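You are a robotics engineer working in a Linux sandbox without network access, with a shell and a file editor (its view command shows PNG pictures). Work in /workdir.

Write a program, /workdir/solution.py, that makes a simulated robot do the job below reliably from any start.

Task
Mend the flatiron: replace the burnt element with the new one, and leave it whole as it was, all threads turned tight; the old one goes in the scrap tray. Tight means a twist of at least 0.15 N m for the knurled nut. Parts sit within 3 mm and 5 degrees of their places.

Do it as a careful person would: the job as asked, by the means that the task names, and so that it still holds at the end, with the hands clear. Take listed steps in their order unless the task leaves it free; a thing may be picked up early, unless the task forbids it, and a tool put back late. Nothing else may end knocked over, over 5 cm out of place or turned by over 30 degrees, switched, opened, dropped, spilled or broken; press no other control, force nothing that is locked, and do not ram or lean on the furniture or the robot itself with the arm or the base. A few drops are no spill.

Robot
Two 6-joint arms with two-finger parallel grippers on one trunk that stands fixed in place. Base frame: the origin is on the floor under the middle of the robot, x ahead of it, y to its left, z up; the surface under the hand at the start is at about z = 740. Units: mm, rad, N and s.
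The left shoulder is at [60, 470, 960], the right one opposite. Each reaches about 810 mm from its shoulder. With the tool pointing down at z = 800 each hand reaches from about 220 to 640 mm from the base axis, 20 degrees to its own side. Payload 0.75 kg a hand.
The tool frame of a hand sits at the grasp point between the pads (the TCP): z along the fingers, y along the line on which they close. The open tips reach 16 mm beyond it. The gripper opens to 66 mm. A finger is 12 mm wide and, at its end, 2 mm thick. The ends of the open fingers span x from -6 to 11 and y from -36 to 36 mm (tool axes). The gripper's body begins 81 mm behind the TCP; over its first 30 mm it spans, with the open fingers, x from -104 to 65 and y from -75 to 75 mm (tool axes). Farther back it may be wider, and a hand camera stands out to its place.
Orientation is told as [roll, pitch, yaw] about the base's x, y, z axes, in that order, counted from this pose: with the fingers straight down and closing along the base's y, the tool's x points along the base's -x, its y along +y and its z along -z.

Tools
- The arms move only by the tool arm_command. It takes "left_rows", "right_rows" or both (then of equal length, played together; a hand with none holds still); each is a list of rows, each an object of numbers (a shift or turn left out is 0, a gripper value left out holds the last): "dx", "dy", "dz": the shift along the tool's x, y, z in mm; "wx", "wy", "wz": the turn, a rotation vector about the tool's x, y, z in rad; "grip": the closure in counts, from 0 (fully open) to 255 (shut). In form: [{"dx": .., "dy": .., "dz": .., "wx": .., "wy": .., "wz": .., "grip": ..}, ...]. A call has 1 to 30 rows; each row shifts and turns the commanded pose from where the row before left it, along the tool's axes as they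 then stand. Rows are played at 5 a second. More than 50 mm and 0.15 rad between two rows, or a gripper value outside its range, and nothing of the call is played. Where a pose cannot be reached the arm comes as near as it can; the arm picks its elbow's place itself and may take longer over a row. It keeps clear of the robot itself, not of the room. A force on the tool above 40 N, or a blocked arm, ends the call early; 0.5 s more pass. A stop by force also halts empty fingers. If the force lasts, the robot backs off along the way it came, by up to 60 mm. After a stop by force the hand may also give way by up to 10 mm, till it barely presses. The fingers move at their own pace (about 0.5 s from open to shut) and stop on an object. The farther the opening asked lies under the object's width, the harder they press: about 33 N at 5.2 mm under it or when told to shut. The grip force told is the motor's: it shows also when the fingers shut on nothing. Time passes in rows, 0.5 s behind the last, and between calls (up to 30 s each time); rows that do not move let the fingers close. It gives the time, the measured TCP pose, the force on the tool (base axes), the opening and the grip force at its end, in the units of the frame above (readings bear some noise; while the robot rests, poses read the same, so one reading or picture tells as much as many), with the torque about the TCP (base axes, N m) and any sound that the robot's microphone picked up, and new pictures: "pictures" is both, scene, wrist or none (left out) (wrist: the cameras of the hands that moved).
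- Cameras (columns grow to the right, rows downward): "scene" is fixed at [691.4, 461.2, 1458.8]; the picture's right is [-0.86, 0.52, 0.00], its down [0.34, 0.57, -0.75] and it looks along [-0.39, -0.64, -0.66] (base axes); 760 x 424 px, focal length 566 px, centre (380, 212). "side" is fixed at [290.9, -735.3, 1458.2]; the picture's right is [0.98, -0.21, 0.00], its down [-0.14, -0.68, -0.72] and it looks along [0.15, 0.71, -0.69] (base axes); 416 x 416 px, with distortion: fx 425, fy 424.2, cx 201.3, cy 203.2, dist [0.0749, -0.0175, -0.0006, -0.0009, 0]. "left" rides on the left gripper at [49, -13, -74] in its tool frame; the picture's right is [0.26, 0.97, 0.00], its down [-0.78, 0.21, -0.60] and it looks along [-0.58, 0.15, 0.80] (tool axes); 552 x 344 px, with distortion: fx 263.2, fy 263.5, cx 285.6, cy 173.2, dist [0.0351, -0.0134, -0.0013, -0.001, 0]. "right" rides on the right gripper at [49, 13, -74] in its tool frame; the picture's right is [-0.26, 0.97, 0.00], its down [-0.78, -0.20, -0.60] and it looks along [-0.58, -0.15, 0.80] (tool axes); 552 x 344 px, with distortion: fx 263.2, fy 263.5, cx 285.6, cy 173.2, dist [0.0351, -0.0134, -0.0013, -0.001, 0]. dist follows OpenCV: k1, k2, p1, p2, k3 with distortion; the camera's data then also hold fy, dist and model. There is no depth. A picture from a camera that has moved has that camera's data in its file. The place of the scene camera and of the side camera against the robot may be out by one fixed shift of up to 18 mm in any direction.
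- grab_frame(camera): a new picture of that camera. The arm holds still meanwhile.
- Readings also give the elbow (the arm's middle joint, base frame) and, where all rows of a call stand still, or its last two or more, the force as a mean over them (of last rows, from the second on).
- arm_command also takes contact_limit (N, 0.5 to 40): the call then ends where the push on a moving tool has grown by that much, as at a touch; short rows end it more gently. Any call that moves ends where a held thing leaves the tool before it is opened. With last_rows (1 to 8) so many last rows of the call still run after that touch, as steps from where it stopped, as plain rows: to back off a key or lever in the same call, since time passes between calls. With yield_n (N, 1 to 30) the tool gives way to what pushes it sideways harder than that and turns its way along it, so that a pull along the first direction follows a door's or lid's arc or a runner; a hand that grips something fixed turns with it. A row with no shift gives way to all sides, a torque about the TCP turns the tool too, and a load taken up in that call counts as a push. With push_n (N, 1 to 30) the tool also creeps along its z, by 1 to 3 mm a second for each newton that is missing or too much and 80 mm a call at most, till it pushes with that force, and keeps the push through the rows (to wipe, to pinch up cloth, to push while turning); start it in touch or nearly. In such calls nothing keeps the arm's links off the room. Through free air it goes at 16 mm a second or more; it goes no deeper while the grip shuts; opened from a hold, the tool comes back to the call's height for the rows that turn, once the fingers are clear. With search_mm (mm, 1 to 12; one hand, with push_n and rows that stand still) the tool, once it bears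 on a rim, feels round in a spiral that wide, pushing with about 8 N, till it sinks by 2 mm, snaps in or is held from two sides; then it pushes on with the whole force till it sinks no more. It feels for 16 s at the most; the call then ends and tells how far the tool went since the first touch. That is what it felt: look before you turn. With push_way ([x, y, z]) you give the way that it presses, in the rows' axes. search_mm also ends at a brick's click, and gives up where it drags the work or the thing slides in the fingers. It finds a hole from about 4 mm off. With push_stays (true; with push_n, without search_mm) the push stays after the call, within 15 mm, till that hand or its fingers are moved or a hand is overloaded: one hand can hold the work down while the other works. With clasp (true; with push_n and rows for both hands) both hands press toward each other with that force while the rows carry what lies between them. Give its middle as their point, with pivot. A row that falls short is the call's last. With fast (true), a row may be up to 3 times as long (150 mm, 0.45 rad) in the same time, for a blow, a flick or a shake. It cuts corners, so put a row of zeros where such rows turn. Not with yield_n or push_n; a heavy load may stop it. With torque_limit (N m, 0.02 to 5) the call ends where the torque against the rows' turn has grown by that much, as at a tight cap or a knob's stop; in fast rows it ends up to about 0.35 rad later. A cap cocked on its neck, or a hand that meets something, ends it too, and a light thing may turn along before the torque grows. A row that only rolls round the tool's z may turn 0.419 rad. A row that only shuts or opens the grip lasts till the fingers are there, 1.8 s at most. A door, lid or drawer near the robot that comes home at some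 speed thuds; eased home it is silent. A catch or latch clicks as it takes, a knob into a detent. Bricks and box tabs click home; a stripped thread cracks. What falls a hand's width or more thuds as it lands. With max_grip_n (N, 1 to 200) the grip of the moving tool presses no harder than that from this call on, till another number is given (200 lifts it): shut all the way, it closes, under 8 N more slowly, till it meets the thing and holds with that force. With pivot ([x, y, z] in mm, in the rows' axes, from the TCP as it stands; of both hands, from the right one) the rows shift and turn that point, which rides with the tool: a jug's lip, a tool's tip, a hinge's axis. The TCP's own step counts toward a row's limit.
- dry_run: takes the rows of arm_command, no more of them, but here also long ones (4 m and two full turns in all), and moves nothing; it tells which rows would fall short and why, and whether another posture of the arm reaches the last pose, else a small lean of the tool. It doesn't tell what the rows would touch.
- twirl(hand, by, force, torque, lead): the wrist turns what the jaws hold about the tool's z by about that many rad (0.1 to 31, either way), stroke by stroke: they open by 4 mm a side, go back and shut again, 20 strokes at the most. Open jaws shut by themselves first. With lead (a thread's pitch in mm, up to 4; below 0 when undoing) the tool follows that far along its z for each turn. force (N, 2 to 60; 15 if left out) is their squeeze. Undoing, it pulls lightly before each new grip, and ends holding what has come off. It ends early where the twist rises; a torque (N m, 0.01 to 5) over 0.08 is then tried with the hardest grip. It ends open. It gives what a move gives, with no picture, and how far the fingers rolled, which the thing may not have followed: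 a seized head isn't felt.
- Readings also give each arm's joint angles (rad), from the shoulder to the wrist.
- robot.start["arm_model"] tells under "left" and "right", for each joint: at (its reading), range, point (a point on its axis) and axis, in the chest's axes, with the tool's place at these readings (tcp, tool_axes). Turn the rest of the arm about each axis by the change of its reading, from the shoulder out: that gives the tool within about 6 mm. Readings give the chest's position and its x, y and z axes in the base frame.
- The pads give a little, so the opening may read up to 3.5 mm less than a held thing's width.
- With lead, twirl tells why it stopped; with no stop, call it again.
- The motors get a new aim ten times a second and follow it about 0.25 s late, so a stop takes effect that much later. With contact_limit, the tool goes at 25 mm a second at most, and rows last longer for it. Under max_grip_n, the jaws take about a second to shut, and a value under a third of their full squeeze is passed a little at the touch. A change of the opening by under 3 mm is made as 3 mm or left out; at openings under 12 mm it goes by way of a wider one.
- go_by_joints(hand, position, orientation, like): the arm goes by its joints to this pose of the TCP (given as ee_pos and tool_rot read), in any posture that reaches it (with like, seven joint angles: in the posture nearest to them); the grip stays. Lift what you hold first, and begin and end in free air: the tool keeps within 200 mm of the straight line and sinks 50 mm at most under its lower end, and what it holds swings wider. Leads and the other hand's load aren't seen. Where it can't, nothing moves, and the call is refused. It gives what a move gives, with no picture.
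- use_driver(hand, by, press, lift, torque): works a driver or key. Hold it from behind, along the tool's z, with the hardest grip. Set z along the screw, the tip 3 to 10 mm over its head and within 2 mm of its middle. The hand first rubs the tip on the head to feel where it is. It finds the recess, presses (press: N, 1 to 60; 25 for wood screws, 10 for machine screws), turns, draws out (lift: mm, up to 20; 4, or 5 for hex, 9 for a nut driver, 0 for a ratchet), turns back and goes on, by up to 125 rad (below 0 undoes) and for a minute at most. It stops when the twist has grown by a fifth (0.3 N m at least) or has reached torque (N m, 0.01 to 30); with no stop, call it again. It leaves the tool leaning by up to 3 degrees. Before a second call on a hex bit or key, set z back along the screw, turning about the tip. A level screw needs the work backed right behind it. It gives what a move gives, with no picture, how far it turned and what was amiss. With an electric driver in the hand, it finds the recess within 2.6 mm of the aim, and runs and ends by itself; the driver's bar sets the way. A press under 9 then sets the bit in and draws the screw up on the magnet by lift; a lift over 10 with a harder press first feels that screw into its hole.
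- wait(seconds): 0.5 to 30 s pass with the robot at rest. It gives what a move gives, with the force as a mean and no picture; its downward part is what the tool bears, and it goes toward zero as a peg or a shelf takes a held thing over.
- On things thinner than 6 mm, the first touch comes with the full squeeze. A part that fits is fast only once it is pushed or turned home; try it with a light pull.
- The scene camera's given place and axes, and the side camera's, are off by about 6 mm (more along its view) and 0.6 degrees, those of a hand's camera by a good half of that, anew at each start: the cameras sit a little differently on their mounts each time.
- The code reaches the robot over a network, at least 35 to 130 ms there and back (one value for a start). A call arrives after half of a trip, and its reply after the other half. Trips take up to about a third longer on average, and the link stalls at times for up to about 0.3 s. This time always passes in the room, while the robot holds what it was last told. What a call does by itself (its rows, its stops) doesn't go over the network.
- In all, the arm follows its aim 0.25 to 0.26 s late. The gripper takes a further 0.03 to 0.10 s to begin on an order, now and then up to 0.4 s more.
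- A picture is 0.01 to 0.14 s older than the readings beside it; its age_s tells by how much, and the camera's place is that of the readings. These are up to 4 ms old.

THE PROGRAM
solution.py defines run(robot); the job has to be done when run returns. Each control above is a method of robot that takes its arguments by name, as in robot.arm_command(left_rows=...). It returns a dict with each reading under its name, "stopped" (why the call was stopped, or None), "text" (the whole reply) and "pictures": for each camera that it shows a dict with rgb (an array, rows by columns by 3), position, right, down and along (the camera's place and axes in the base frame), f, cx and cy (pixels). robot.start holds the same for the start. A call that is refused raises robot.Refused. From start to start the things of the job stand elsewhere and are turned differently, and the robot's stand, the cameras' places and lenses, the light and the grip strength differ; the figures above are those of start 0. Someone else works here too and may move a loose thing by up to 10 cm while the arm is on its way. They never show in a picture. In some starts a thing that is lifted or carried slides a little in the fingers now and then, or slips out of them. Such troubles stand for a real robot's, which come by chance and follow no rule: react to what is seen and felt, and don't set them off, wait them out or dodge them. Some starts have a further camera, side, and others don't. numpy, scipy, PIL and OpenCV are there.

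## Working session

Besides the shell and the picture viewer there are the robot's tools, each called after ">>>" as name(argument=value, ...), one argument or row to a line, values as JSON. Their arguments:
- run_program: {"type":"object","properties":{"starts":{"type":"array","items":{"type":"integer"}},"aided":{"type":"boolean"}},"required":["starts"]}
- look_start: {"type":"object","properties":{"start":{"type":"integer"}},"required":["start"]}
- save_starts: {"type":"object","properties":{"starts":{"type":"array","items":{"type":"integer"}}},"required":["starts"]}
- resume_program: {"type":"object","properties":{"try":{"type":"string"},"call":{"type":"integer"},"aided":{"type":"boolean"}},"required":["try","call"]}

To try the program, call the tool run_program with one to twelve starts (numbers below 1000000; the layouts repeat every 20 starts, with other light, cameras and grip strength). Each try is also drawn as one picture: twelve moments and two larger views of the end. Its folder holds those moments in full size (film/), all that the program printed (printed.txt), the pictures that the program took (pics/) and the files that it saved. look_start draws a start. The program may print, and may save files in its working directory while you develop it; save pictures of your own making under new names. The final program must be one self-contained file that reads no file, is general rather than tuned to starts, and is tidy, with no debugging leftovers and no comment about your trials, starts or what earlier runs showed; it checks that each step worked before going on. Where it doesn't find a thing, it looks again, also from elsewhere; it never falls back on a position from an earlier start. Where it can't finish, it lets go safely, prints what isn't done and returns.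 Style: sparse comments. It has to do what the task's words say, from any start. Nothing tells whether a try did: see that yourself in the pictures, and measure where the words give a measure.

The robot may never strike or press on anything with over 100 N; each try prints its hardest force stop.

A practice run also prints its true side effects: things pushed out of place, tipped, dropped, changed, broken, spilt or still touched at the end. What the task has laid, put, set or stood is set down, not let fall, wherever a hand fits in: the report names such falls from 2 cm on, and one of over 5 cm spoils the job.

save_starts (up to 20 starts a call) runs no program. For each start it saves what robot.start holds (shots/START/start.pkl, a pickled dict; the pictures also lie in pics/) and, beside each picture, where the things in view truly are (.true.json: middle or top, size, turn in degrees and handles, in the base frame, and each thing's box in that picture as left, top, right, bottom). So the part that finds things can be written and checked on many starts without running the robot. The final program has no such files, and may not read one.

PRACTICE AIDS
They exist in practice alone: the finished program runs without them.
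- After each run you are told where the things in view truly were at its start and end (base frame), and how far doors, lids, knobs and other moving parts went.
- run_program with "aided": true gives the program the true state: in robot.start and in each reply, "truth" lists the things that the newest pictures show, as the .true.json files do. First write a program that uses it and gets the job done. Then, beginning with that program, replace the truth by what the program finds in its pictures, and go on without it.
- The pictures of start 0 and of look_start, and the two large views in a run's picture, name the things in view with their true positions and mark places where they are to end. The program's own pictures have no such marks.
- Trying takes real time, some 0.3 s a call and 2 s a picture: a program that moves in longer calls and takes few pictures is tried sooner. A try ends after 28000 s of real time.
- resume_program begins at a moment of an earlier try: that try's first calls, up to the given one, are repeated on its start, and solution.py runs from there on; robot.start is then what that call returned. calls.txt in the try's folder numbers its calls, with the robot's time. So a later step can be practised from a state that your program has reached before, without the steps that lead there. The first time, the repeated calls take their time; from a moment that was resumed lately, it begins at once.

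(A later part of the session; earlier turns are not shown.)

```bash
cd /workdir && ls runs/031_start413/pics | tail -8; awk '{d=$2-p; p=$2; print $0, d}' runs/031_start417/calls.txt | awk '$5>7 {printf "%s:%s(%.1f) ", $1,$2,$5}'; echo; grep -h "held thing" runs/0[23]*/log.txt | cut -c1-260 | head -20
```

```text
577_left.json
577_left.png
579_left.json
579_left.png
583_left.json
583_left.png
616_left.json
616_left.png
33:56.3(10.3) 42:104.9(34.1) 55:130.4(9.5) 56:140.2(9.8) 57:149.7(9.5) 58:159.6(9.9) 59:168.2(8.6) 60:177.9(9.7) 61:186.5(8.6) 62:196.4(9.9) 68:211.2(9.5) 69:221.1(9.9) 73:233.1(9.1) 74:242.9(9.8) 75:251.8(8.9) 103:297.7(10.1) 104:307.6(9.9) 105:317.7(10.1) 106:327.6(9.9) 107:337.4(9.8) 108:347.1(9.7) 109:357.1(10.0) 110:366.6(9.5) 116:381.5(9.8) 117:391.4(9.9) 118:400.4(9.0) 122:413.0(9.7) 123:422.8(9.8) 433:855.7(9.7) 434:864.3(8.6) 435:874.4(10.1) 436:883.4(9.0) 437:893.5(10.1) 442:905.8(8.3) 443:915.5(9.7) 444:925.3(9.8) 445:935.2(9.9) 446:945.0(9.8) 452:959.8(9.7) 453:969.0(9.2) 523:1063.1(9.8) 524:1072.0(8.9) 525:1082.0(10.0) 526:1091.5(9.5) 527:1101.3(9.8) 528:1111.0(9.7) 534:1125.7(9.7) 535:1134.7(9.0) 541:1149.5(9.8) 542:1158.8(9.3) 543:1168.7(9.9) 544:1177.7(9.0) 548:1191.2(10.6) 567:1223.1(8.6) 
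#248 2118s t=598.1 4r l p [361.9 253.  853.6] e [0.8 0.8 1.8] [ 0.1 -0.1 -0.2] F [ 1.  -0.7  0.8] T [ 0.05  0.04 -0.02] w 0.0 26.0 stopped in row 4 (left hand): the held thing left the tool; the commanded pose is now the measured one 
#246 2127s t=567.5 13r l p [355.8 132.9 856.8] e [ -0.7 122.    3.5] [ 0.  -0.1 -0.3] F [-0.3  1.4 -0.3] T [-0.05  0.04  0.  ] w 0.0 25.9 stopped in row 6 (left hand): the held thing left the tool; the commanded pose is now the measured one 
#355 3194s t=782.2 2r r p [ 496.9 -124.5  864.9] e [-1.1 -1.1 13.5] [ 0.7 -1.   0. ] F [1.9 1.1 0.4] T [-0.06  0.09 -0.02] w 0.0 24.6 stopped in row 1 (right hand): the held thing left the tool; the commanded pose is now the measured one 
#185 2276s t=502.9 3r r p [366.1 -27.6 830.1] e [ 5.7  6.1 11.4] [ 1.3 -1.1 -0.1] F [1.1 0.1 0.2] T [-0.04  0.    0.03] w 0.0 25.4 stopped in row 3 (right hand): the held thing left the tool; the commanded pose is now the measured one 
#331 2418s t=688.1 5r l p [496.8 123.7 858.9] e [ 1.7 -1.9  2.3] [-0.3 -0.6 -0.2] F [ 0.4 -0.4 -2.3] T [-0.1  -0.12 -0.01] w 0.0 22.0 stopped in row 5 (left hand): the held thing left the tool; the commanded pose is now the measured one 
#250 2171s t=581.7 5r l p [356.8 301.3 811.8] e [ 2.5 -0.4  1.4] [-0.1 -0.6  0.2] F [ 2.4 -0.5  0.3] T [ 0.09  0.09 -0.02] w 0.0 25.9 stopped in row 5 (left hand): the held thing left the tool; the commanded pose is now the measured one 
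#296 2463s t=682.4 5r r p [ 531.9 -338.   892.4] e [5.1 1.1 9.3] [ 0.5 -1.6  0. ] F [ 0.1  0.3 -0.3] T [-0.03  0.07  0.  ] w 0.0 26.1 stopped in row 5 (right hand): the held thing left the tool; the commanded pose is now the measured one 
#437 2969s t=906.3 5r l p [588.8 146.1 800.7] e [ 0.4 -1.6  0.1] [-0.5 -0.1 -0.1] F [-1.8  0.2  0.5] T [-0.06 -0.06  0.01] w 0.0 26.0 stopped in row 5 (left hand): the held thing left the tool; the commanded pose is now the measured one 
#253 2140s t=576.3 13r l p [354.5 143.6 854.9] e [  1.3 128.    1.3] [0.2 0.2 0.3] F [-0.8  2.2  0.2] T [-0.1  -0.06 -0.01] w 0.0 25.9 stopped in row 6 (left hand): the held thing left the tool; the commanded pose is now the measured one 
#136 1265s t=430.0 3r l p [458.3  54.  882. ] e [0.5 0.3 3.7] [-0.4 -0.3  0. ] F [ 0.   0.9 -0.1] T [ 0.    0.11 -0.01] w 0.0 25.3 stopped in row 3 (left hand): the held thing left the tool; the commanded pose is now the measured one 
#231 1442s t=566.7 3r r p [456.5 -25.1 825.7] e [ 0.9  2.2 10.1] [ 1.  -0.7  0.5] F [1.3 0.8 1.2] T [-0.04  0.01  0.06] w 0.0 25.7 stopped in row 3 (right hand): the held thing left the tool; the commanded pose is now the measured one 
#398 1765s t=820.5 4r r p [ 526.7 -234.9  867.2] e [ 8.   4.1 14.6] [ 1.1 -1.9 -0.1] F [1.5 0.3 0.7] T [-0.05  0.08 -0.04] w 0.0 25.3 stopped in row 4 (right hand): the held thing left the tool; the commanded pose is now the measured one 
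#528 2015s t=1015.1 5r r p [587.6 -29.3 790.9] e [-1.8 -1.8 -5.7] [-0.7  0.8  0.1] F [ 1.5  0.8 -0.3] T [-0.07  0.08 -0.01] w 0.0 25.7 stopped in row 5 (right hand): the held thing left the tool; the commanded pose is now the measured one 
#426 1789s t=819.5 6r r p [ 294.5 -104.6  879.8] e [-0.3 -0.1 -1.2] [-0.2  0.  -0.1] F [-0.1  0.7 -1.1] T [-0.04 -0.01  0.01] w 0.0 25.6 stopped in row 5 (right hand): the held thing left the tool; the commanded pose is now the measured one 
#348 1550s t=693.7 4r r p [ 478.4 -292.5  858.9] e [5.  1.2 5.4] [ 0.4 -1.1 -0. ] F [-1.6 -0.1  0. ] T [ 0.07 -0.04  0.03] w 0.0 26.0 stopped in row 4 (right hand): the held thing left the tool; the commanded pose is now the measured one 
#379 1613s t=750.5 4r r p [ 486.2 -287.7  860. ] e [5.5 2.4 6.6] [ 0.6 -1.3  0.2] F [-0.6 -0.9  0.5] T [ 0.07 -0.11  0.02] w 0.0 25.6 stopped in row 4 (right hand): the held thing left the tool; the commanded pose is now the measured one 
#163 1417s t=487.8 4r l p [359.7 -26.7 888. ] e [ 0.3 -0.7  2.5] [-0.4 -0.4  0.1] F [ 0.9 -0.6 -3.4] T [-0.1  -0.06 -0.02] w 0.0 25.4 stopped in row 4 (left hand): the held thing left the tool; the commanded pose is now the measured one 
```

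>>> run_program(
  starts=[420,421,422,423,424,425,426,427,440,445,452,456],
  aided=false,
)

```text
start 420: the program ran to its end; ended at 1147 s after 565 calls; force stops 0; side effects: none; picture: runs/032_start420/film.png
truly, at the start (base frame, mm): new element middle [360.0, 106.0, 773.0], turned -90.0 degrees; iron cover middle [360.0, -138.0, 804.0], turned -90.0 degrees; knurled nut middle [360.0, -202.0, 802.0], turned -90.0 degrees; knurled nut middle [360.0, -47.0, 802.0], turned -90.0 degrees; scrap top [420.0, -343.0, 756.0], turned -90.0 degrees; sole plate middle [360.0, -138.0, 779.0], turned -90.0 degrees; iron repair board middle [420.0, -100.0, 751.0], turned -90.0 degrees; scrap tray middle [420.0, -343.0, 763.0], turned -90.0 degrees; thread cop middle [390.0, 275.0, 775.0], turned -90.0 degrees; binding tape roll middle [308.0, 275.0, 750.0], turned -90.0 degrees; wedge pusher middle [472.0, 275.0, 791.0], turned -90.0 degrees; coil drift middle [532.0, 275.0, 803.0], turned -90.0 degrees; tool stand middle [502.0, 275.0, 754.0], turned -90.0 degrees
truly, at the end (base frame, mm): new element middle [360.0, -134.0, 773.0], turned -91.0 degrees; iron cover middle [360.0, -136.0, 804.0], turned -91.0 degrees; knurled nut middle [359.0, -201.0, 802.0], turned 167.0 degrees; knurled nut middle [361.0, -46.0, 802.0], turned -147.0 degrees; burnt element middle [423.0, -339.0, 767.0], turned 178.0 degrees; scrap top [420.0, -342.0, 756.0], turned -90.0 degrees; duster middle [403.0, 463.0, 771.0], its own corners [[386.0, 465.0, 751.0], [421.0, 377.0, 764.0], [403.0, 504.0, 767.0], [433.0, 563.0, 768.0]], 18% lying open; thread cop middle [390.0, 275.0, 775.0], turned -90.0 degrees; scrap tray middle [420.0, -342.0, 763.0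], turned -90.0 degrees; wedge pusher middle [472.0, 275.0, 791.0], turned -90.0 degrees; caddy middle [430.0, 450.0, 790.0], turned -90.0 degrees; binding tape roll middle [308.0, 275.0, 750.0], turned -90.0 degrees; coil drift middle [532.0, 275.0, 803.0], turned -90.0 degrees; tool stand middle [502.0, 275.0, 754.0], turned -90.0 degrees; sole plate middle [360.0, -137.0, 779.0], turned -91.0 degrees; iron repair board middle [420.0, -99.0, 751.0], turned -90.0 degrees
The flatiron is mended.

start 421: the program ran to its end; ended at 1102 s after 531 calls; force stops 0; side effects: none; picture: runs/032_start421/film.png
truly, at the start (base frame, mm): new element middle [360.0, 206.0, 773.0], turned -90.0 degrees; iron cover middle [360.0, -38.0, 804.0], turned -90.0 degrees; knurled nut middle [360.0, -102.0, 802.0], turned -90.0 degrees; knurled nut middle [360.0, 53.0, 802.0], turned -90.0 degrees; scrap top [420.0, -243.0, 756.0], turned -90.0 degrees; sole plate middle [360.0, -39.0, 779.0], turned -90.0 degrees; scrap tray middle [420.0, -243.0, 763.0], turned -90.0 degrees; iron repair board middle [420.0, 0.0, 751.0], turned -90.0 degrees; thread cop middle [390.0, 375.0, 775.0], turned -90.0 degrees; wedge pusher middle [472.0, 375.0, 791.0], turned -90.0 degrees; binding tape roll middle [308.0, 375.0, 750.0], turned -90.0 degrees; coil drift middle [532.0, 375.0, 803.0], turned -90.0 degrees; tool stand middle [502.0, 375.0, 754.0], turned -90.0 degrees; flatiron leaflet middle [713.0, 24.0, 873.0], turned -84.0 degrees
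truly, at the end (base frame, mm): new element middle [361.0, -35.0, 773.0], turned -90.0 degrees; iron cover middle [361.0, -37.0, 804.0], turned -91.0 degrees; knurled nut middle [360.0, -102.0, 802.0], turned -103.0 degrees; knurled nut middle [362.0, 53.0, 802.0], turned -64.0 degrees; burnt element middle [420.0, -241.0, 767.0], turned -180.0 degrees; scrap top [421.0, -243.0, 756.0], turned -90.0 degrees; thread cop middle [390.0, 375.0, 775.0], turned -90.0 degrees; wedge pusher middle [472.0, 375.0, 791.0], turned -90.0 degrees; binding tape roll middle [308.0, 375.0, 750.0], turned -90.0 degrees; coil drift middle [532.0, 375.0, 803.0], turned -90.0 degrees; duster middle [403.0, 563.0, 771.0], its own corners [[386.0, 565.0, 751.0], [421.0, 477.0, 764.0], [403.0, 604.0, 767.0], [433.0, 662.0, 768.0]], 18% lying open; tool stand middle [502.0, 375.0, 754.0], turned -90.0 degrees; caddy middle [430.0, 550.0, 790.0], turned -90.0 degrees; scrap tray middle [421.0, -243.0, 763.0], turned -90.0 degrees; caddy leaflet middle [734.0, 470.0, 873.0], turned -90.0 degrees
The flatiron is mended.

start 422: the program ran to its end; ended at 1135 s after 540 calls; force stops 0; side effects: none; picture: runs/032_start422/film.png
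truly, at the start (base frame, mm): new element middle [360.0, 206.0, 773.0], turned -90.0 degrees; iron cover middle [360.0, -38.0, 804.0], turned -90.0 degrees; knurled nut middle [360.0, -102.0, 802.0], turned -90.0 degrees; knurled nut middle [360.0, 53.0, 802.0], turned -90.0 degrees; scrap top [420.0, -243.0, 756.0], turned -90.0 degrees; sole plate middle [360.0, -39.0, 779.0], turned -90.0 degrees; scrap tray middle [420.0, -243.0, 763.0], turned -90.0 degrees; iron repair board middle [420.0, 0.0, 751.0], turned -90.0 degrees; thread cop middle [390.0, 375.0, 775.0], turned -90.0 degrees; binding tape roll middle [308.0, 375.0, 750.0], turned -90.0 degrees; wedge pusher middle [472.0, 375.0, 791.0], turned -90.0 degrees; flatiron leaflet middle [698.0, -87.0, 873.0], turned -88.0 degrees; coil drift middle [532.0, 375.0, 803.0], turned -90.0 degrees
truly, at the end (base frame, mm): new element middle [360.0, -37.0, 773.0], turned -91.0 degrees; iron cover middle [361.0, -40.0, 804.0], turned -91.0 degrees; knurled nut middle [361.0, -104.0, 802.0], turned -87.0 degrees; knurled nut middle [362.0, 51.0, 802.0], turned -115.0 degrees; burnt element middle [420.0, -241.0, 767.0], turned -180.0 degrees; scrap top [421.0, -242.0, 756.0], turned -90.0 degrees; thread cop middle [390.0, 375.0, 775.0], turned -90.0 degrees; wedge pusher middle [472.0, 375.0, 791.0], turned -90.0 degrees; binding tape roll middle [308.0, 375.0, 750.0], turned -90.0 degrees; coil drift middle [532.0, 375.0, 803.0], turned -90.0 degrees; duster middle [403.0, 563.0, 771.0], its own corners [[386.0, 565.0, 751.0], [421.0, 477.0, 764.0], [403.0, 604.0, 767.0], [433.0, 662.0, 768.0]], 18% lying open; tool stand middle [502.0, 375.0, 754.0], turned -90.0 degrees; caddy middle [430.0, 550.0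, 790.0], turned -90.0 degrees; scrap tray middle [421.0, -242.0, 763.0], turned -90.0 degrees; caddy leaflet middle [734.0, 470.0, 873.0], turned -90.0 degrees
The flatiron is mended.

start 423: the program ran to its end; ended at 1313 s after 677 calls; force stops 1, the hardest at 40 N; side effects: none; picture: runs/032_start423/film.png
truly, at the start (base frame, mm): new element middle [360.0, 206.0, 773.0], turned -90.0 degrees; iron cover middle [360.0, -38.0, 804.0], turned -90.0 degrees; knurled nut middle [360.0, -102.0, 802.0], turned -90.0 degrees; knurled nut middle [360.0, 53.0, 802.0], turned -90.0 degrees; scrap top [420.0, -243.0, 756.0], turned -90.0 degrees; sole plate middle [360.0, -39.0, 779.0], turned -90.0 degrees; iron repair board middle [420.0, 0.0, 751.0], turned -90.0 degrees; scrap tray middle [420.0, -243.0, 763.0], turned -90.0 degrees; thread cop middle [390.0, 375.0, 775.0], turned -90.0 degrees; wedge pusher middle [472.0, 375.0, 791.0], turned -90.0 degrees; binding tape roll middle [308.0, 375.0, 750.0], turned -90.0 degrees; coil drift middle [532.0, 375.0, 803.0], turned -90.0 degrees; tool stand middle [502.0, 375.0, 754.0], turned -90.0 degrees; flatiron leaflet middle [685.0, -21.0, 873.0], turned -92.0 degrees
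truly, at the end (base frame, mm): new element middle [360.0, -38.0, 773.0], turned -90.0 degrees; iron cover middle [361.0, -41.0, 804.0], turned -91.0 degrees; knurled nut middle [360.0, -105.0, 802.0], turned -93.0 degrees; knurled nut middle [361.0, 50.0, 802.0], turned -52.0 degrees; burnt element middle [420.0, -244.0, 767.0], turned -179.0 degrees; scrap top [420.0, -243.0, 756.0], turned -90.0 degrees; thread cop middle [390.0, 375.0, 775.0], turned -90.0 degrees; wedge pusher middle [472.0, 375.0, 791.0], turned -90.0 degrees; binding tape roll middle [308.0, 375.0, 750.0], turned -90.0 degrees; coil drift middle [532.0, 375.0, 803.0], turned -90.0 degrees; tool stand middle [502.0, 375.0, 754.0], turned -90.0 degrees; scrap tray middle [420.0, -243.0, 763.0], turned -90.0 degrees; caddy middle [430.0, 550.0, 790.0], turned -90.0 degrees; caddy leaflet middle [734.0, 470.0, 873.0], turned -90.0 degrees
the pressure plate slipped out of the fingers; trying again
the left arm was stopped: stopped in row 2 (left hand): the force on the tool passed its limit at 40 N (the readings are from after the stop); the commanded pose is now the measured one; trying again
the cover has shifted in the hand; trying again
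the left arm was stopped: stopped in row 30 (left hand): the held thing left the tool; the commanded pose is now the measured one; trying again
The flatiron is mended.

start 424: the program ran to its end; ended at 1127 s after 543 calls; force stops 0; side effects: none; picture: runs/032_start424/film.png
truly, at the start (base frame, mm): new element middle [360.0, 206.0, 773.0], turned -90.0 degrees; iron cover middle [360.0, -38.0, 804.0], turned -90.0 degrees; knurled nut middle [360.0, -102.0, 802.0], turned -90.0 degrees; knurled nut middle [360.0, 53.0, 802.0], turned -90.0 degrees; scrap top [420.0, -243.0, 756.0], turned -90.0 degrees; sole plate middle [360.0, -38.0, 779.0], turned -90.0 degrees; iron repair board middle [420.0, 0.0, 751.0], turned -90.0 degrees; thread cop middle [390.0, 375.0, 775.0], turned -90.0 degrees; wedge pusher middle [472.0, 375.0, 791.0], turned -90.0 degrees; binding tape roll middle [308.0, 375.0, 750.0], turned -90.0 degrees; scrap tray middle [420.0, -243.0, 763.0], turned -90.0 degrees; coil drift middle [532.0, 375.0, 803.0], turned -90.0 degrees; tool stand middle [502.0, 375.0, 754.0], turned -90.0 degrees; flatiron leaflet middle [723.0, 25.0, 873.0], turned -91.0 degrees
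truly, at the end (base frame, mm): new element middle [360.0, -35.0, 773.0], turned -89.0 degrees; iron cover middle [361.0, -37.0, 804.0], turned -90.0 degrees; knurled nut middle [362.0, -102.0, 802.0], turned 117.0 degrees; knurled nut middle [359.0, 53.0, 802.0], turned 162.0 degrees; burnt element middle [422.0, -242.0, 767.0], turned -180.0 degrees; scrap top [420.0, -243.0, 756.0], turned -90.0 degrees; thread cop middle [390.0, 375.0, 775.0], turned -90.0 degrees; wedge pusher middle [472.0, 375.0, 791.0], turned -90.0 degrees; binding tape roll middle [308.0, 375.0, 750.0], turned -90.0 degrees; coil drift middle [532.0, 375.0, 803.0], turned -90.0 degrees; duster middle [403.0, 563.0, 771.0], its own corners [[386.0, 565.0, 751.0], [421.0, 477.0, 764.0], [403.0, 604.0, 767.0], [433.0, 663.0, 768.0]], 18% lying open; tool stand middle [502.0, 375.0, 754.0], turned -90.0 degrees; caddy middle [430.0, 550.0, 790.0], turned -90.0 degrees; scrap tray middle [420.0, -243.0, 763.0], turned -90.0 degrees; caddy leaflet middle [734.0, 470.0, 873.0], turned -90.0 degrees
The flatiron is mended.

start 425: the program ran to its end; ended at 1394 s after 727 calls; force stops 0; side effects: none; picture: runs/032_start425/film.png
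truly, at the start (base frame, mm): new element middle [460.0, 206.0, 773.0], turned -90.0 degrees; iron cover middle [460.0, -38.0, 804.0], turned -90.0 degrees; knurled nut middle [460.0, -102.0, 802.0], turned -90.0 degrees; knurled nut middle [460.0, 53.0, 802.0], turned -90.0 degrees; scrap top [520.0, -243.0, 756.0], turned -90.0 degrees; sole plate middle [460.0, -39.0, 779.0], turned -90.0 degrees; scrap tray middle [520.0, -243.0, 763.0], turned -90.0 degrees; iron repair board middle [520.0, 0.0, 751.0], turned -90.0 degrees; binding tape roll middle [408.0, 375.0, 750.0], turned -90.0 degrees; thread cop middle [490.0, 375.0, 775.0], turned -90.0 degrees; wedge pusher middle [572.0, 375.0, 791.0], turned -90.0 degrees
truly, at the end (base frame, mm): new element middle [461.0, -36.0, 773.0], turned -90.0 degrees; iron cover middle [461.0, -39.0, 804.0], turned -91.0 degrees; knurled nut middle [460.0, -103.0, 802.0], turned 110.0 degrees; knurled nut middle [462.0, 52.0, 802.0], turned -51.0 degrees; burnt element middle [522.0, -240.0, 767.0], turned 179.0 degrees; scrap top [521.0, -242.0, 756.0], turned -90.0 degrees; binding tape roll middle [408.0, 375.0, 750.0], turned -90.0 degrees; thread cop middle [490.0, 375.0, 775.0], turned -90.0 degrees; wedge pusher middle [572.0, 375.0, 791.0], turned -90.0 degrees; duster middle [503.0, 563.0, 771.0], its own corners [[486.0, 565.0, 751.0], [521.0, 477.0, 764.0], [503.0, 604.0, 767.0], [533.0, 662.0, 768.0]], 18% lying open; coil drift middle [632.0, 375.0, 803.0], turned -90.0 degrees; scrap tray middle [521.0, -242.0, 763.0], turned -90.0 degrees; tool stand middle [602.0, 375.0, 754.0], turned -90.0 degrees; caddy middle [530.0, 550.0, 790.0], turned -90.0 degrees
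the right arm was stopped: stopped in row 30 (right hand): the held thing left the tool; the commanded pose is now the measured one; trying again
the rear nut has moved; trying again
The flatiron is mended.

start 426: the program ran to its end; ended at 1097 s after 530 calls; force stops 0; side effects: none; picture: runs/032_start426/film.png
truly, at the start (base frame, mm): new element middle [360.0, 206.0, 773.0], turned -90.0 degrees; iron cover middle [360.0, -38.0, 804.0], turned -90.0 degrees; knurled nut middle [360.0, -102.0, 802.0], turned -90.0 degrees; knurled nut middle [360.0, 53.0, 802.0], turned -90.0 degrees; scrap top [420.0, -243.0, 756.0], turned -90.0 degrees; sole plate middle [360.0, -38.0, 779.0], turned -90.0 degrees; iron repair board middle [420.0, 0.0, 751.0], turned -90.0 degrees; scrap tray middle [420.0, -243.0, 763.0], turned -90.0 degrees; thread cop middle [390.0, 375.0, 775.0], turned -90.0 degrees; wedge pusher middle [472.0, 375.0, 791.0], turned -90.0 degrees; binding tape roll middle [308.0, 375.0, 750.0], turned -90.0 degrees; coil drift middle [532.0, 375.0, 803.0], turned -90.0 degrees; tool stand middle [502.0, 375.0, 754.0], turned -90.0 degrees; flatiron leaflet middle [704.0, 3.0, 873.0], turned -92.0 degrees
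truly, at the end (base frame, mm): new element middle [360.0, -34.0, 773.0], turned -89.0 degrees; iron cover middle [360.0, -37.0, 804.0], turned -89.0 degrees; knurled nut middle [361.0, -101.0, 802.0], turned -97.0 degrees; knurled nut middle [359.0, 54.0, 802.0], turned -127.0 degrees; burnt element middle [424.0, -245.0, 767.0], turned 180.0 degrees; scrap top [420.0, -243.0, 756.0], turned -90.0 degrees; thread cop middle [390.0, 375.0, 775.0], turned -90.0 degrees; wedge pusher middle [472.0, 375.0, 791.0], turned -90.0 degrees; binding tape roll middle [308.0, 375.0, 750.0], turned -90.0 degrees; coil drift middle [532.0, 375.0, 803.0], turned -90.0 degrees; duster middle [403.0, 563.0, 771.0], its own corners [[386.0, 565.0, 751.0], [421.0, 477.0, 764.0], [403.0, 604.0, 767.0], [433.0, 663.0, 768.0]], 18% lying open; tool stand middle [502.0, 375.0, 754.0], turned -90.0 degrees; caddy middle [430.0, 550.0, 790.0], turned -90.0 degrees; scrap tray middle [420.0, -243.0, 763.0], turned -90.0 degrees; caddy leaflet middle [734.0, 470.0, 873.0], turned -90.0 degrees
The flatiron is mended.

start 427: the program ran to its end; ended at 1150 s after 539 calls; force stops 0; side effects: none; picture: runs/032_start427/film.png
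truly, at the start (base frame, mm): new element middle [360.0, 256.0, 773.0], turned -90.0 degrees; iron cover middle [360.0, 12.0, 804.0], turned -90.0 degrees; knurled nut middle [360.0, -52.0, 802.0], turned -90.0 degrees; knurled nut middle [360.0, 103.0, 802.0], turned -90.0 degrees; scrap top [420.0, -193.0, 756.0], turned -90.0 degrees; scrap tray middle [420.0, -193.0, 763.0], turned -90.0 degrees; sole plate middle [360.0, 11.0, 779.0], turned -90.0 degrees; iron repair board middle [420.0, 50.0, 751.0], turned -90.0 degrees; thread cop middle [390.0, 425.0, 775.0], turned -90.0 degrees; wedge pusher middle [472.0, 425.0, 791.0], turned -90.0 degrees; binding tape roll middle [308.0, 425.0, 750.0], turned -90.0 degrees; tool stand middle [502.0, 425.0, 754.0], turned -90.0 degrees; flatiron leaflet middle [713.0, 60.0, 873.0], turned -90.0 degrees
truly, at the end (base frame, mm): new element middle [361.0, 14.0, 773.0], turned -90.0 degrees; iron cover middle [361.0, 11.0, 804.0], turned -91.0 degrees; knurled nut middle [361.0, -54.0, 802.0], turned -116.0 degrees; knurled nut middle [362.0, 101.0, 802.0], turned 89.0 degrees; burnt element middle [422.0, -192.0, 767.0], turned -180.0 degrees; scrap top [421.0, -193.0, 756.0], turned -90.0 degrees; thread cop middle [390.0, 425.0, 775.0], turned -90.0 degrees; wedge pusher middle [472.0, 425.0, 791.0], turned -90.0 degrees; binding tape roll middle [308.0, 425.0, 750.0], turned -90.0 degrees; caddy middle [430.0, 600.0, 790.0], turned -90.0 degrees; scrap tray middle [421.0, -193.0, 763.0], turned -90.0 degrees; caddy leaflet middle [734.0, 520.0, 873.0], turned -90.0 degrees
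The flatiron is mended.

start 440: the program ran to its end; ended at 1244 s after 577 calls; force stops 0; side effects: none; picture: runs/032_start440/film.png
truly, at the start (base frame, mm): new element middle [360.0, 106.0, 773.0], turned -90.0 degrees; iron cover middle [360.0, -138.0, 804.0], turned -90.0 degrees; knurled nut middle [360.0, -202.0, 802.0], turned -90.0 degrees; knurled nut middle [360.0, -47.0, 802.0], turned -90.0 degrees; scrap top [420.0, -343.0, 756.0], turned -90.0 degrees; sole plate middle [360.0, -139.0, 779.0], turned -90.0 degrees; iron repair board middle [420.0, -100.0, 751.0], turned -90.0 degrees; scrap tray middle [420.0, -343.0, 763.0], turned -90.0 degrees; thread cop middle [390.0, 275.0, 775.0], turned -90.0 degrees; binding tape roll middle [308.0, 275.0, 750.0], turned -90.0 degrees; wedge pusher middle [472.0, 275.0, 791.0], turned -90.0 degrees; coil drift middle [532.0, 275.0, 803.0], turned -90.0 degrees; tool stand middle [502.0, 275.0, 754.0], turned -90.0 degrees
truly, at the end (base frame, mm): new element middle [360.0, -133.0, 773.0], turned -90.0 degrees; iron cover middle [360.0, -135.0, 804.0], turned -90.0 degrees; knurled nut middle [360.0, -200.0, 802.0], turned -154.0 degrees; knurled nut middle [361.0, -45.0, 802.0], turned 167.0 degrees; burnt element middle [420.0, -340.0, 767.0], turned 180.0 degrees; scrap top [420.0, -342.0, 756.0], turned -90.0 degrees; duster middle [403.0, 463.0, 771.0], its own corners [[386.0, 465.0, 751.0], [421.0, 377.0, 764.0], [403.0, 504.0, 767.0], [433.0, 562.0, 768.0]], 18% lying open; scrap tray middle [420.0, -342.0, 763.0], turned -90.0 degrees; thread cop middle [390.0, 275.0, 775.0], turned -90.0 degrees; wedge pusher middle [472.0, 275.0, 791.0], turned -90.0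 degrees; caddy middle [430.0, 450.0, 790.0], turned -90.0 degrees; binding tape roll middle [308.0, 275.0, 750.0], turned -90.0 degrees; coil drift middle [532.0, 275.0, 803.0], turned -90.0 degrees; tool stand middle [502.0, 275.0, 754.0], turned -90.0 degrees; sole plate middle [360.0, -136.0, 779.0], turned -90.0 degrees; iron repair board middle [421.0, -99.0, 751.0], turned -90.0 degrees
the cover slipped out of the fingers; trying again
The flatiron is mended.

start 445: the program ran to its end; ended at 1500 s after 731 calls; force stops 0; side effects: none; picture: runs/032_start445/film.png
truly, at the start (base frame, mm): new element middle [460.0, 206.0, 773.0], turned -90.0 degrees; iron cover middle [460.0, -38.0, 804.0], turned -90.0 degrees; knurled nut middle [460.0, -102.0, 802.0], turned -90.0 degrees; knurled nut middle [460.0, 53.0, 802.0], turned -90.0 degrees; scrap top [520.0, -243.0, 756.0], turned -90.0 degrees; scrap tray middle [520.0, -243.0, 763.0], turned -90.0 degrees; sole plate middle [460.0, -39.0, 779.0], turned -90.0 degrees; iron repair board middle [520.0, 0.0, 751.0], turned -90.0 degrees; binding tape roll middle [408.0, 375.0, 750.0], turned -90.0 degrees
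truly, at the end (base frame, mm): new element middle [460.0, -38.0, 773.0], turned -90.0 degrees; iron cover middle [460.0, -40.0, 804.0], turned -90.0 degrees; knurled nut middle [460.0, -105.0, 802.0], turned 167.0 degrees; knurled nut middle [460.0, 50.0, 802.0], turned -133.0 degrees; burnt element middle [520.0, -242.0, 767.0], turned 180.0 degrees; scrap top [520.0, -243.0, 756.0], turned -90.0 degrees; binding tape roll middle [408.0, 375.0, 750.0], turned -90.0 degrees; thread cop middle [490.0, 375.0, 775.0], turned -90.0 degrees; wedge pusher middle [572.0, 375.0, 791.0], turned -90.0 degrees; duster middle [503.0, 563.0, 771.0], its own corners [[486.0, 565.0, 751.0], [521.0, 477.0, 764.0], [503.0, 604.0, 767.0], [533.0, 662.0, 768.0]], 18% lying open; scrap tray middle [520.0, -243.0, 763.0], turned -90.0 degrees; coil drift middle [632.0, 375.0, 803.0], turned -90.0 degrees; tool stand middle [602.0, 375.0, 754.0], turned -90.0 degrees; caddy middle [530.0, 550.0, 790.0], turned -90.0 degrees
the burnt element slipped out of the fingers; trying again
the burnt element slipped out of the fingers; trying again
the front nut has moved; trying again
the right arm was stopped: stopped in row 30 (right hand): the held thing left the tool; the commanded pose is now the measured one; trying again
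The flatiron is mended.

start 452: the program ran to its end; ended at 1294 s after 653 calls; force stops 0; side effects: none; picture: runs/032_start452/film.png
truly, at the start (base frame, mm): new element middle [460.0, 106.0, 773.0], turned -90.0 degrees; iron cover middle [460.0, -138.0, 804.0], turned -90.0 degrees; knurled nut middle [460.0, -202.0, 802.0], turned -90.0 degrees; knurled nut middle [460.0, -47.0, 802.0], turned -90.0 degrees; scrap top [520.0, -343.0, 756.0], turned -90.0 degrees; scrap tray middle [520.0, -343.0, 763.0], turned -90.0 degrees; sole plate middle [460.0, -139.0, 779.0], turned -90.0 degrees; iron repair board middle [520.0, -100.0, 751.0], turned -90.0 degrees; binding tape roll middle [408.0, 275.0, 750.0], turned -90.0 degrees; thread cop middle [490.0, 275.0, 775.0], turned -90.0 degrees; wedge pusher middle [572.0, 275.0, 791.0], turned -90.0 degrees
truly, at the end (base frame, mm): new element middle [459.0, -134.0, 773.0], turned -90.0 degrees; iron cover middle [460.0, -136.0, 804.0], turned -90.0 degrees; knurled nut middle [460.0, -201.0, 802.0], turned 146.0 degrees; knurled nut middle [460.0, -46.0, 802.0], turned 9.0 degrees; burnt element middle [521.0, -343.0, 767.0], turned -180.0 degrees; scrap top [520.0, -343.0, 756.0], turned -90.0 degrees; duster middle [503.0, 463.0, 771.0], its own corners [[486.0, 465.0, 751.0], [521.0, 377.0, 764.0], [503.0, 504.0, 767.0], [533.0, 562.0, 768.0]], 18% lying open; binding tape roll middle [408.0, 275.0, 750.0], turned -90.0 degrees; thread cop middle [490.0, 275.0, 775.0], turned -90.0 degrees; scrap tray middle [520.0, -343.0, 763.0], turned -90.0 degrees; wedge pusher middle [572.0, 275.0, 791.0], turned -90.0 degrees; caddy middle [530.0, 450.0, 790.0], turned -90.0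 degrees; coil drift middle [632.0, 275.0, 803.0], turned -90.0 degrees; tool stand middle [602.0, 275.0, 754.0], turned -90.0 degrees; sole plate middle [460.0, -137.0, 779.0], turned -90.0 degrees; iron repair board middle [520.0, -99.0, 751.0], turned -90.0 degrees
The flatiron is mended.

start 456: the program ran to its end; ended at 1241 s after 612 calls; force stops 0; side effects: none; picture: runs/032_start456/film.png
truly, at the start (base frame, mm): new element middle [410.0, 156.0, 773.0], turned -90.0 degrees; iron cover middle [410.0, -88.0, 804.0], turned -90.0 degrees; knurled nut middle [410.0, -152.0, 802.0], turned -90.0 degrees; knurled nut middle [410.0, 3.0, 802.0], turned -90.0 degrees; scrap top [470.0, -293.0, 756.0], turned -90.0 degrees; scrap tray middle [470.0, -293.0, 763.0], turned -90.0 degrees; sole plate middle [410.0, -89.0, 779.0], turned -90.0 degrees; iron repair board middle [470.0, -50.0, 751.0], turned -90.0 degrees; thread cop middle [440.0, 325.0, 775.0], turned -90.0 degrees; binding tape roll middle [358.0, 325.0, 750.0], turned -90.0 degrees; wedge pusher middle [522.0, 325.0, 791.0], turned -90.0 degrees; coil drift middle [582.0, 325.0, 803.0], turned -90.0 degrees; tool stand middle [552.0, 325.0, 754.0], turned -90.0 degrees
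truly, at the end (base frame, mm): new element middle [411.0, -85.0, 773.0], turned -91.0 degrees; iron cover middle [410.0, -88.0, 804.0], turned -91.0 degrees; knurled nut middle [409.0, -152.0, 802.0], turned -43.0 degrees; knurled nut middle [412.0, 3.0, 802.0], turned -97.0 degrees; burnt element middle [470.0, -292.0, 767.0], turned 180.0 degrees; scrap top [471.0, -293.0, 756.0], turned -90.0 degrees; thread cop middle [440.0, 325.0, 775.0], turned -90.0 degrees; binding tape roll middle [358.0, 325.0, 750.0], turned -90.0 degrees; wedge pusher middle [522.0, 325.0, 791.0], turned -90.0 degrees; scrap tray middle [471.0, -293.0, 763.0], turned -90.0 degrees; caddy middle [480.0, 500.0, 790.0], turned -90.0 degrees; coil drift middle [582.0, 325.0, 803.0], turned -90.0 degrees; tool stand middle [552.0, 325.0, 754.0], turned -90.0 degrees; sole plate middle [410.0, -89.0, 779.0], turned -91.0 degrees
the right arm cannot reach [409.   4. 865.]; trying again
The flatiron is mended.
```

```bash
cd /workdir && cmp solution.py solution_031.py && cmp solution.py runs/032_start423/solution.py && echo same
python3 - <<'E'
from PIL import Image, ImageDraw
import glob
ims=[]
for d in sorted(glob.glob('runs/032_*')):
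    fs=sorted(glob.glob(d+'/film/*'))
    im=Image.open(fs[-1]).convert('RGB')
    w,h=im.size
    im=im.crop((int(w*.18),int(h*.2),int(w*.82),h)).resize((486,339))
    ImageDraw.Draw(im).text((4,4),d[-3:],fill='yellow')
    ims.append(im)
M=Image.new('RGB',(486*4,339*3))
for k,im in enumerate(ims): M.paste(im,(486*(k%4),339*(k//4)))
M.save('tmp/end032.png')
E
for s in 423 425 445; do echo $s; awk '{d=$2-p; p=$2; print $0, d}' runs/032_start$s/calls.txt | awk '$5>7 {printf "%s:%s(%.1f) ", $1,$2,$5}'; echo; done; ls runs/032_start423/pics | grep png | tr '\n' ' '
```

```text
same
423
33:52.6(9.7) 42:100.5(34.1) 55:125.2(9.5) 56:134.7(9.5) 57:144.4(9.7) 58:154.2(9.8) 59:163.0(8.8) 60:172.8(9.8) 61:182.6(9.8) 62:192.0(9.4) 63:201.7(9.7) 69:215.0(8.4) 70:225.0(10.0) 71:234.7(9.7) 72:244.1(9.4) 100:286.4(9.6) 101:296.5(10.1) 107:309.3(8.2) 108:318.9(9.6) 109:329.0(10.1) 110:338.2(9.2) 111:348.1(9.9) 112:358.3(10.2) 113:366.9(8.6) 114:376.6(9.7) 115:386.4(9.8) 119:398.4(9.3) 120:408.2(9.8) 314:675.2(18.0) 521:942.7(9.8) 526:956.1(9.6) 527:965.7(9.6) 528:975.4(9.7) 529:985.2(9.8) 530:994.0(8.8) 536:1008.2(9.3) 537:1018.0(9.8) 538:1027.0(9.0) 542:1039.3(9.6) 543:1048.7(9.4) 611:1136.1(9.8) 617:1150.5(9.7) 618:1160.0(9.5) 622:1172.2(9.6) 623:1182.0(9.8) 624:1191.8(9.8) 625:1201.8(10.0) 626:1211.2(9.4) 627:1221.0(9.8) 633:1235.4(9.6) 634:1244.4(9.0) 638:1257.6(10.5) 656:1287.1(8.8) 
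425
33:53.3(10.4) 42:101.9(34.1) 55:126.6(9.1) 56:137.0(10.4) 60:150.0(10.4) 69:165.5(8.5) 70:175.4(9.9) 71:184.8(9.4) 72:194.4(9.6) 73:204.7(10.3) 74:214.7(10.0) 75:224.8(10.1) 76:233.8(9.0) 77:243.6(9.8) 78:253.0(9.4) 114:308.2(9.6) 115:318.8(10.6) 119:331.9(10.5) 123:345.1(10.2) 124:355.8(10.7) 125:366.2(10.4) 126:376.7(10.5) 131:390.3(10.0) 136:404.4(10.4) 144:420.9(10.0) 145:430.2(9.3) 146:440.8(10.6) 147:449.3(8.5) 506:927.0(9.8) 507:937.4(10.4) 512:951.1(10.3) 513:960.9(9.8) 514:971.0(10.1) 520:985.1(9.7) 521:994.1(9.0) 522:1004.1(10.0) 523:1015.1(11.0) 524:1025.2(10.1) 530:1039.5(9.9) 531:1049.1(9.6) 550:1083.3(11.1) 640:1202.3(9.8) 641:1212.6(10.3) 642:1222.4(9.8) 643:1232.5(10.1) 649:1247.4(10.0) 650:1256.3(8.9) 656:1271.0(10.1) 657:1281.4(10.4) 661:1294.1(10.0) 665:1307.0(10.3) 674:1324.3(9.7) 695:1357.3(10.3) 
445
33:55.1(10.1) 42:104.7(34.6) 57:132.9(9.8) 63:147.6(9.7) 64:156.6(9.0) 69:170.1(9.6) 70:180.2(10.1) 71:190.2(10.0) 76:203.6(9.3) 77:213.4(9.8) 83:228.0(9.6) 91:244.2(9.3) 92:253.8(9.6) 97:267.2(9.0) 98:276.8(9.6) 126:322.9(10.1) 127:332.7(9.8) 128:343.1(10.4) 129:352.4(9.3) 130:362.3(9.9) 131:372.1(9.8) 135:384.8(9.6) 136:393.4(8.6) 137:403.4(10.0) 138:413.1(9.7) 143:425.6(8.6) 149:440.2(9.6) 150:449.9(9.7) 432:878.7(19.8) 467:952.5(20.8) 557:1083.1(9.8) 558:1092.8(9.7) 559:1102.3(9.5) 560:1111.8(9.5) 584:1149.8(10.0) 585:1158.6(8.8) 589:1171.7(9.8) 590:1181.6(9.9) 591:1190.8(9.2) 592:1200.4(9.6) 596:1212.3(8.9) 597:1222.8(10.5) 615:1254.8(9.4) 685:1352.0(9.4) 686:1362.0(10.0) 687:1371.8(9.8) 688:1381.8(10.0) 689:1391.3(9.5) 690:1400.6(9.3) 691:1410.5(9.9) 692:1420.0(9.5) 693:1429.8(9.8) 699:1444.4(9.6) 700:1453.6(9.2) 701:1463.4(9.8) 
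000_left.png 000_right.png 000_scene.png 000_side.png 005_left.png 007_left.png 010_left.png 012_left.png 014_left.png 017_left.png 019_left.png 024_right.png 027_right.png 029_right.png 031_right.png 034_right.png 036_right.png 039_right.png 042_right.png 044_right.png 048_left.png 051_left.png 055_right.png 058_right.png 062_right.png 100_right.png 104_right.png 109_right.png 114_left.png 116_left.png 120_left.png 156_left.png 160_left.png 165_left.png 169_left.png 172_left.png 175_left.png 184_left.png 188_left.png 194_left.png 199_right.png 201_right.png 205_right.png 215_right.png 219_right.png 226_right.png 230_right.png 232_right.png 235_right.png 237_right.png 241_right.png 252_right.png 256_right.png 260_right.png 266_right.png 271_left.png 273_left.png 277_left.png 286_left.png 292_right.png 294_right.png 295_left.png 304_right.png 305_left.png 310_left.png 311_right.png 315_right.png 317_right.png 321_right.png 328_right.png 337_right.png 339_right.png 341_right.png 343_right.png 345_right.png 349_left.png 351_left.png 353_left.png 359_right.png 366_right.png 371_left.png 373_left.png 374_right.png 387_left.png 388_right.png 392_right.png 393_left.png 397_left.png 399_left.png 403_left.png 414_left.png 422_left.png 426_left.png 428_left.png 432_left.png 440_left.png 446_right.png 450_right.png 451_left.png 456_left.png 464_left.png 471_left.png 475_left.png 477_left.png 482_left.png 488_left.png 493_right.png 496_right.png 497_left.png 508_right.png 509_left.png 513_left.png 514_right.png 518_right.png 520_right.png 525_right.png 533_right.png 537_right.png 538_right.png 550_right.png 554_right.png 556_right.png 560_right.png 596_right.png 615_left.png 618_left.png 622_left.png 628_left.png 633_left.png 634_left.png 646_left.png 650_left.png 652_left.png 656_left.png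 696_left.png 698_left.png 702_left.png 713_left.png 
```

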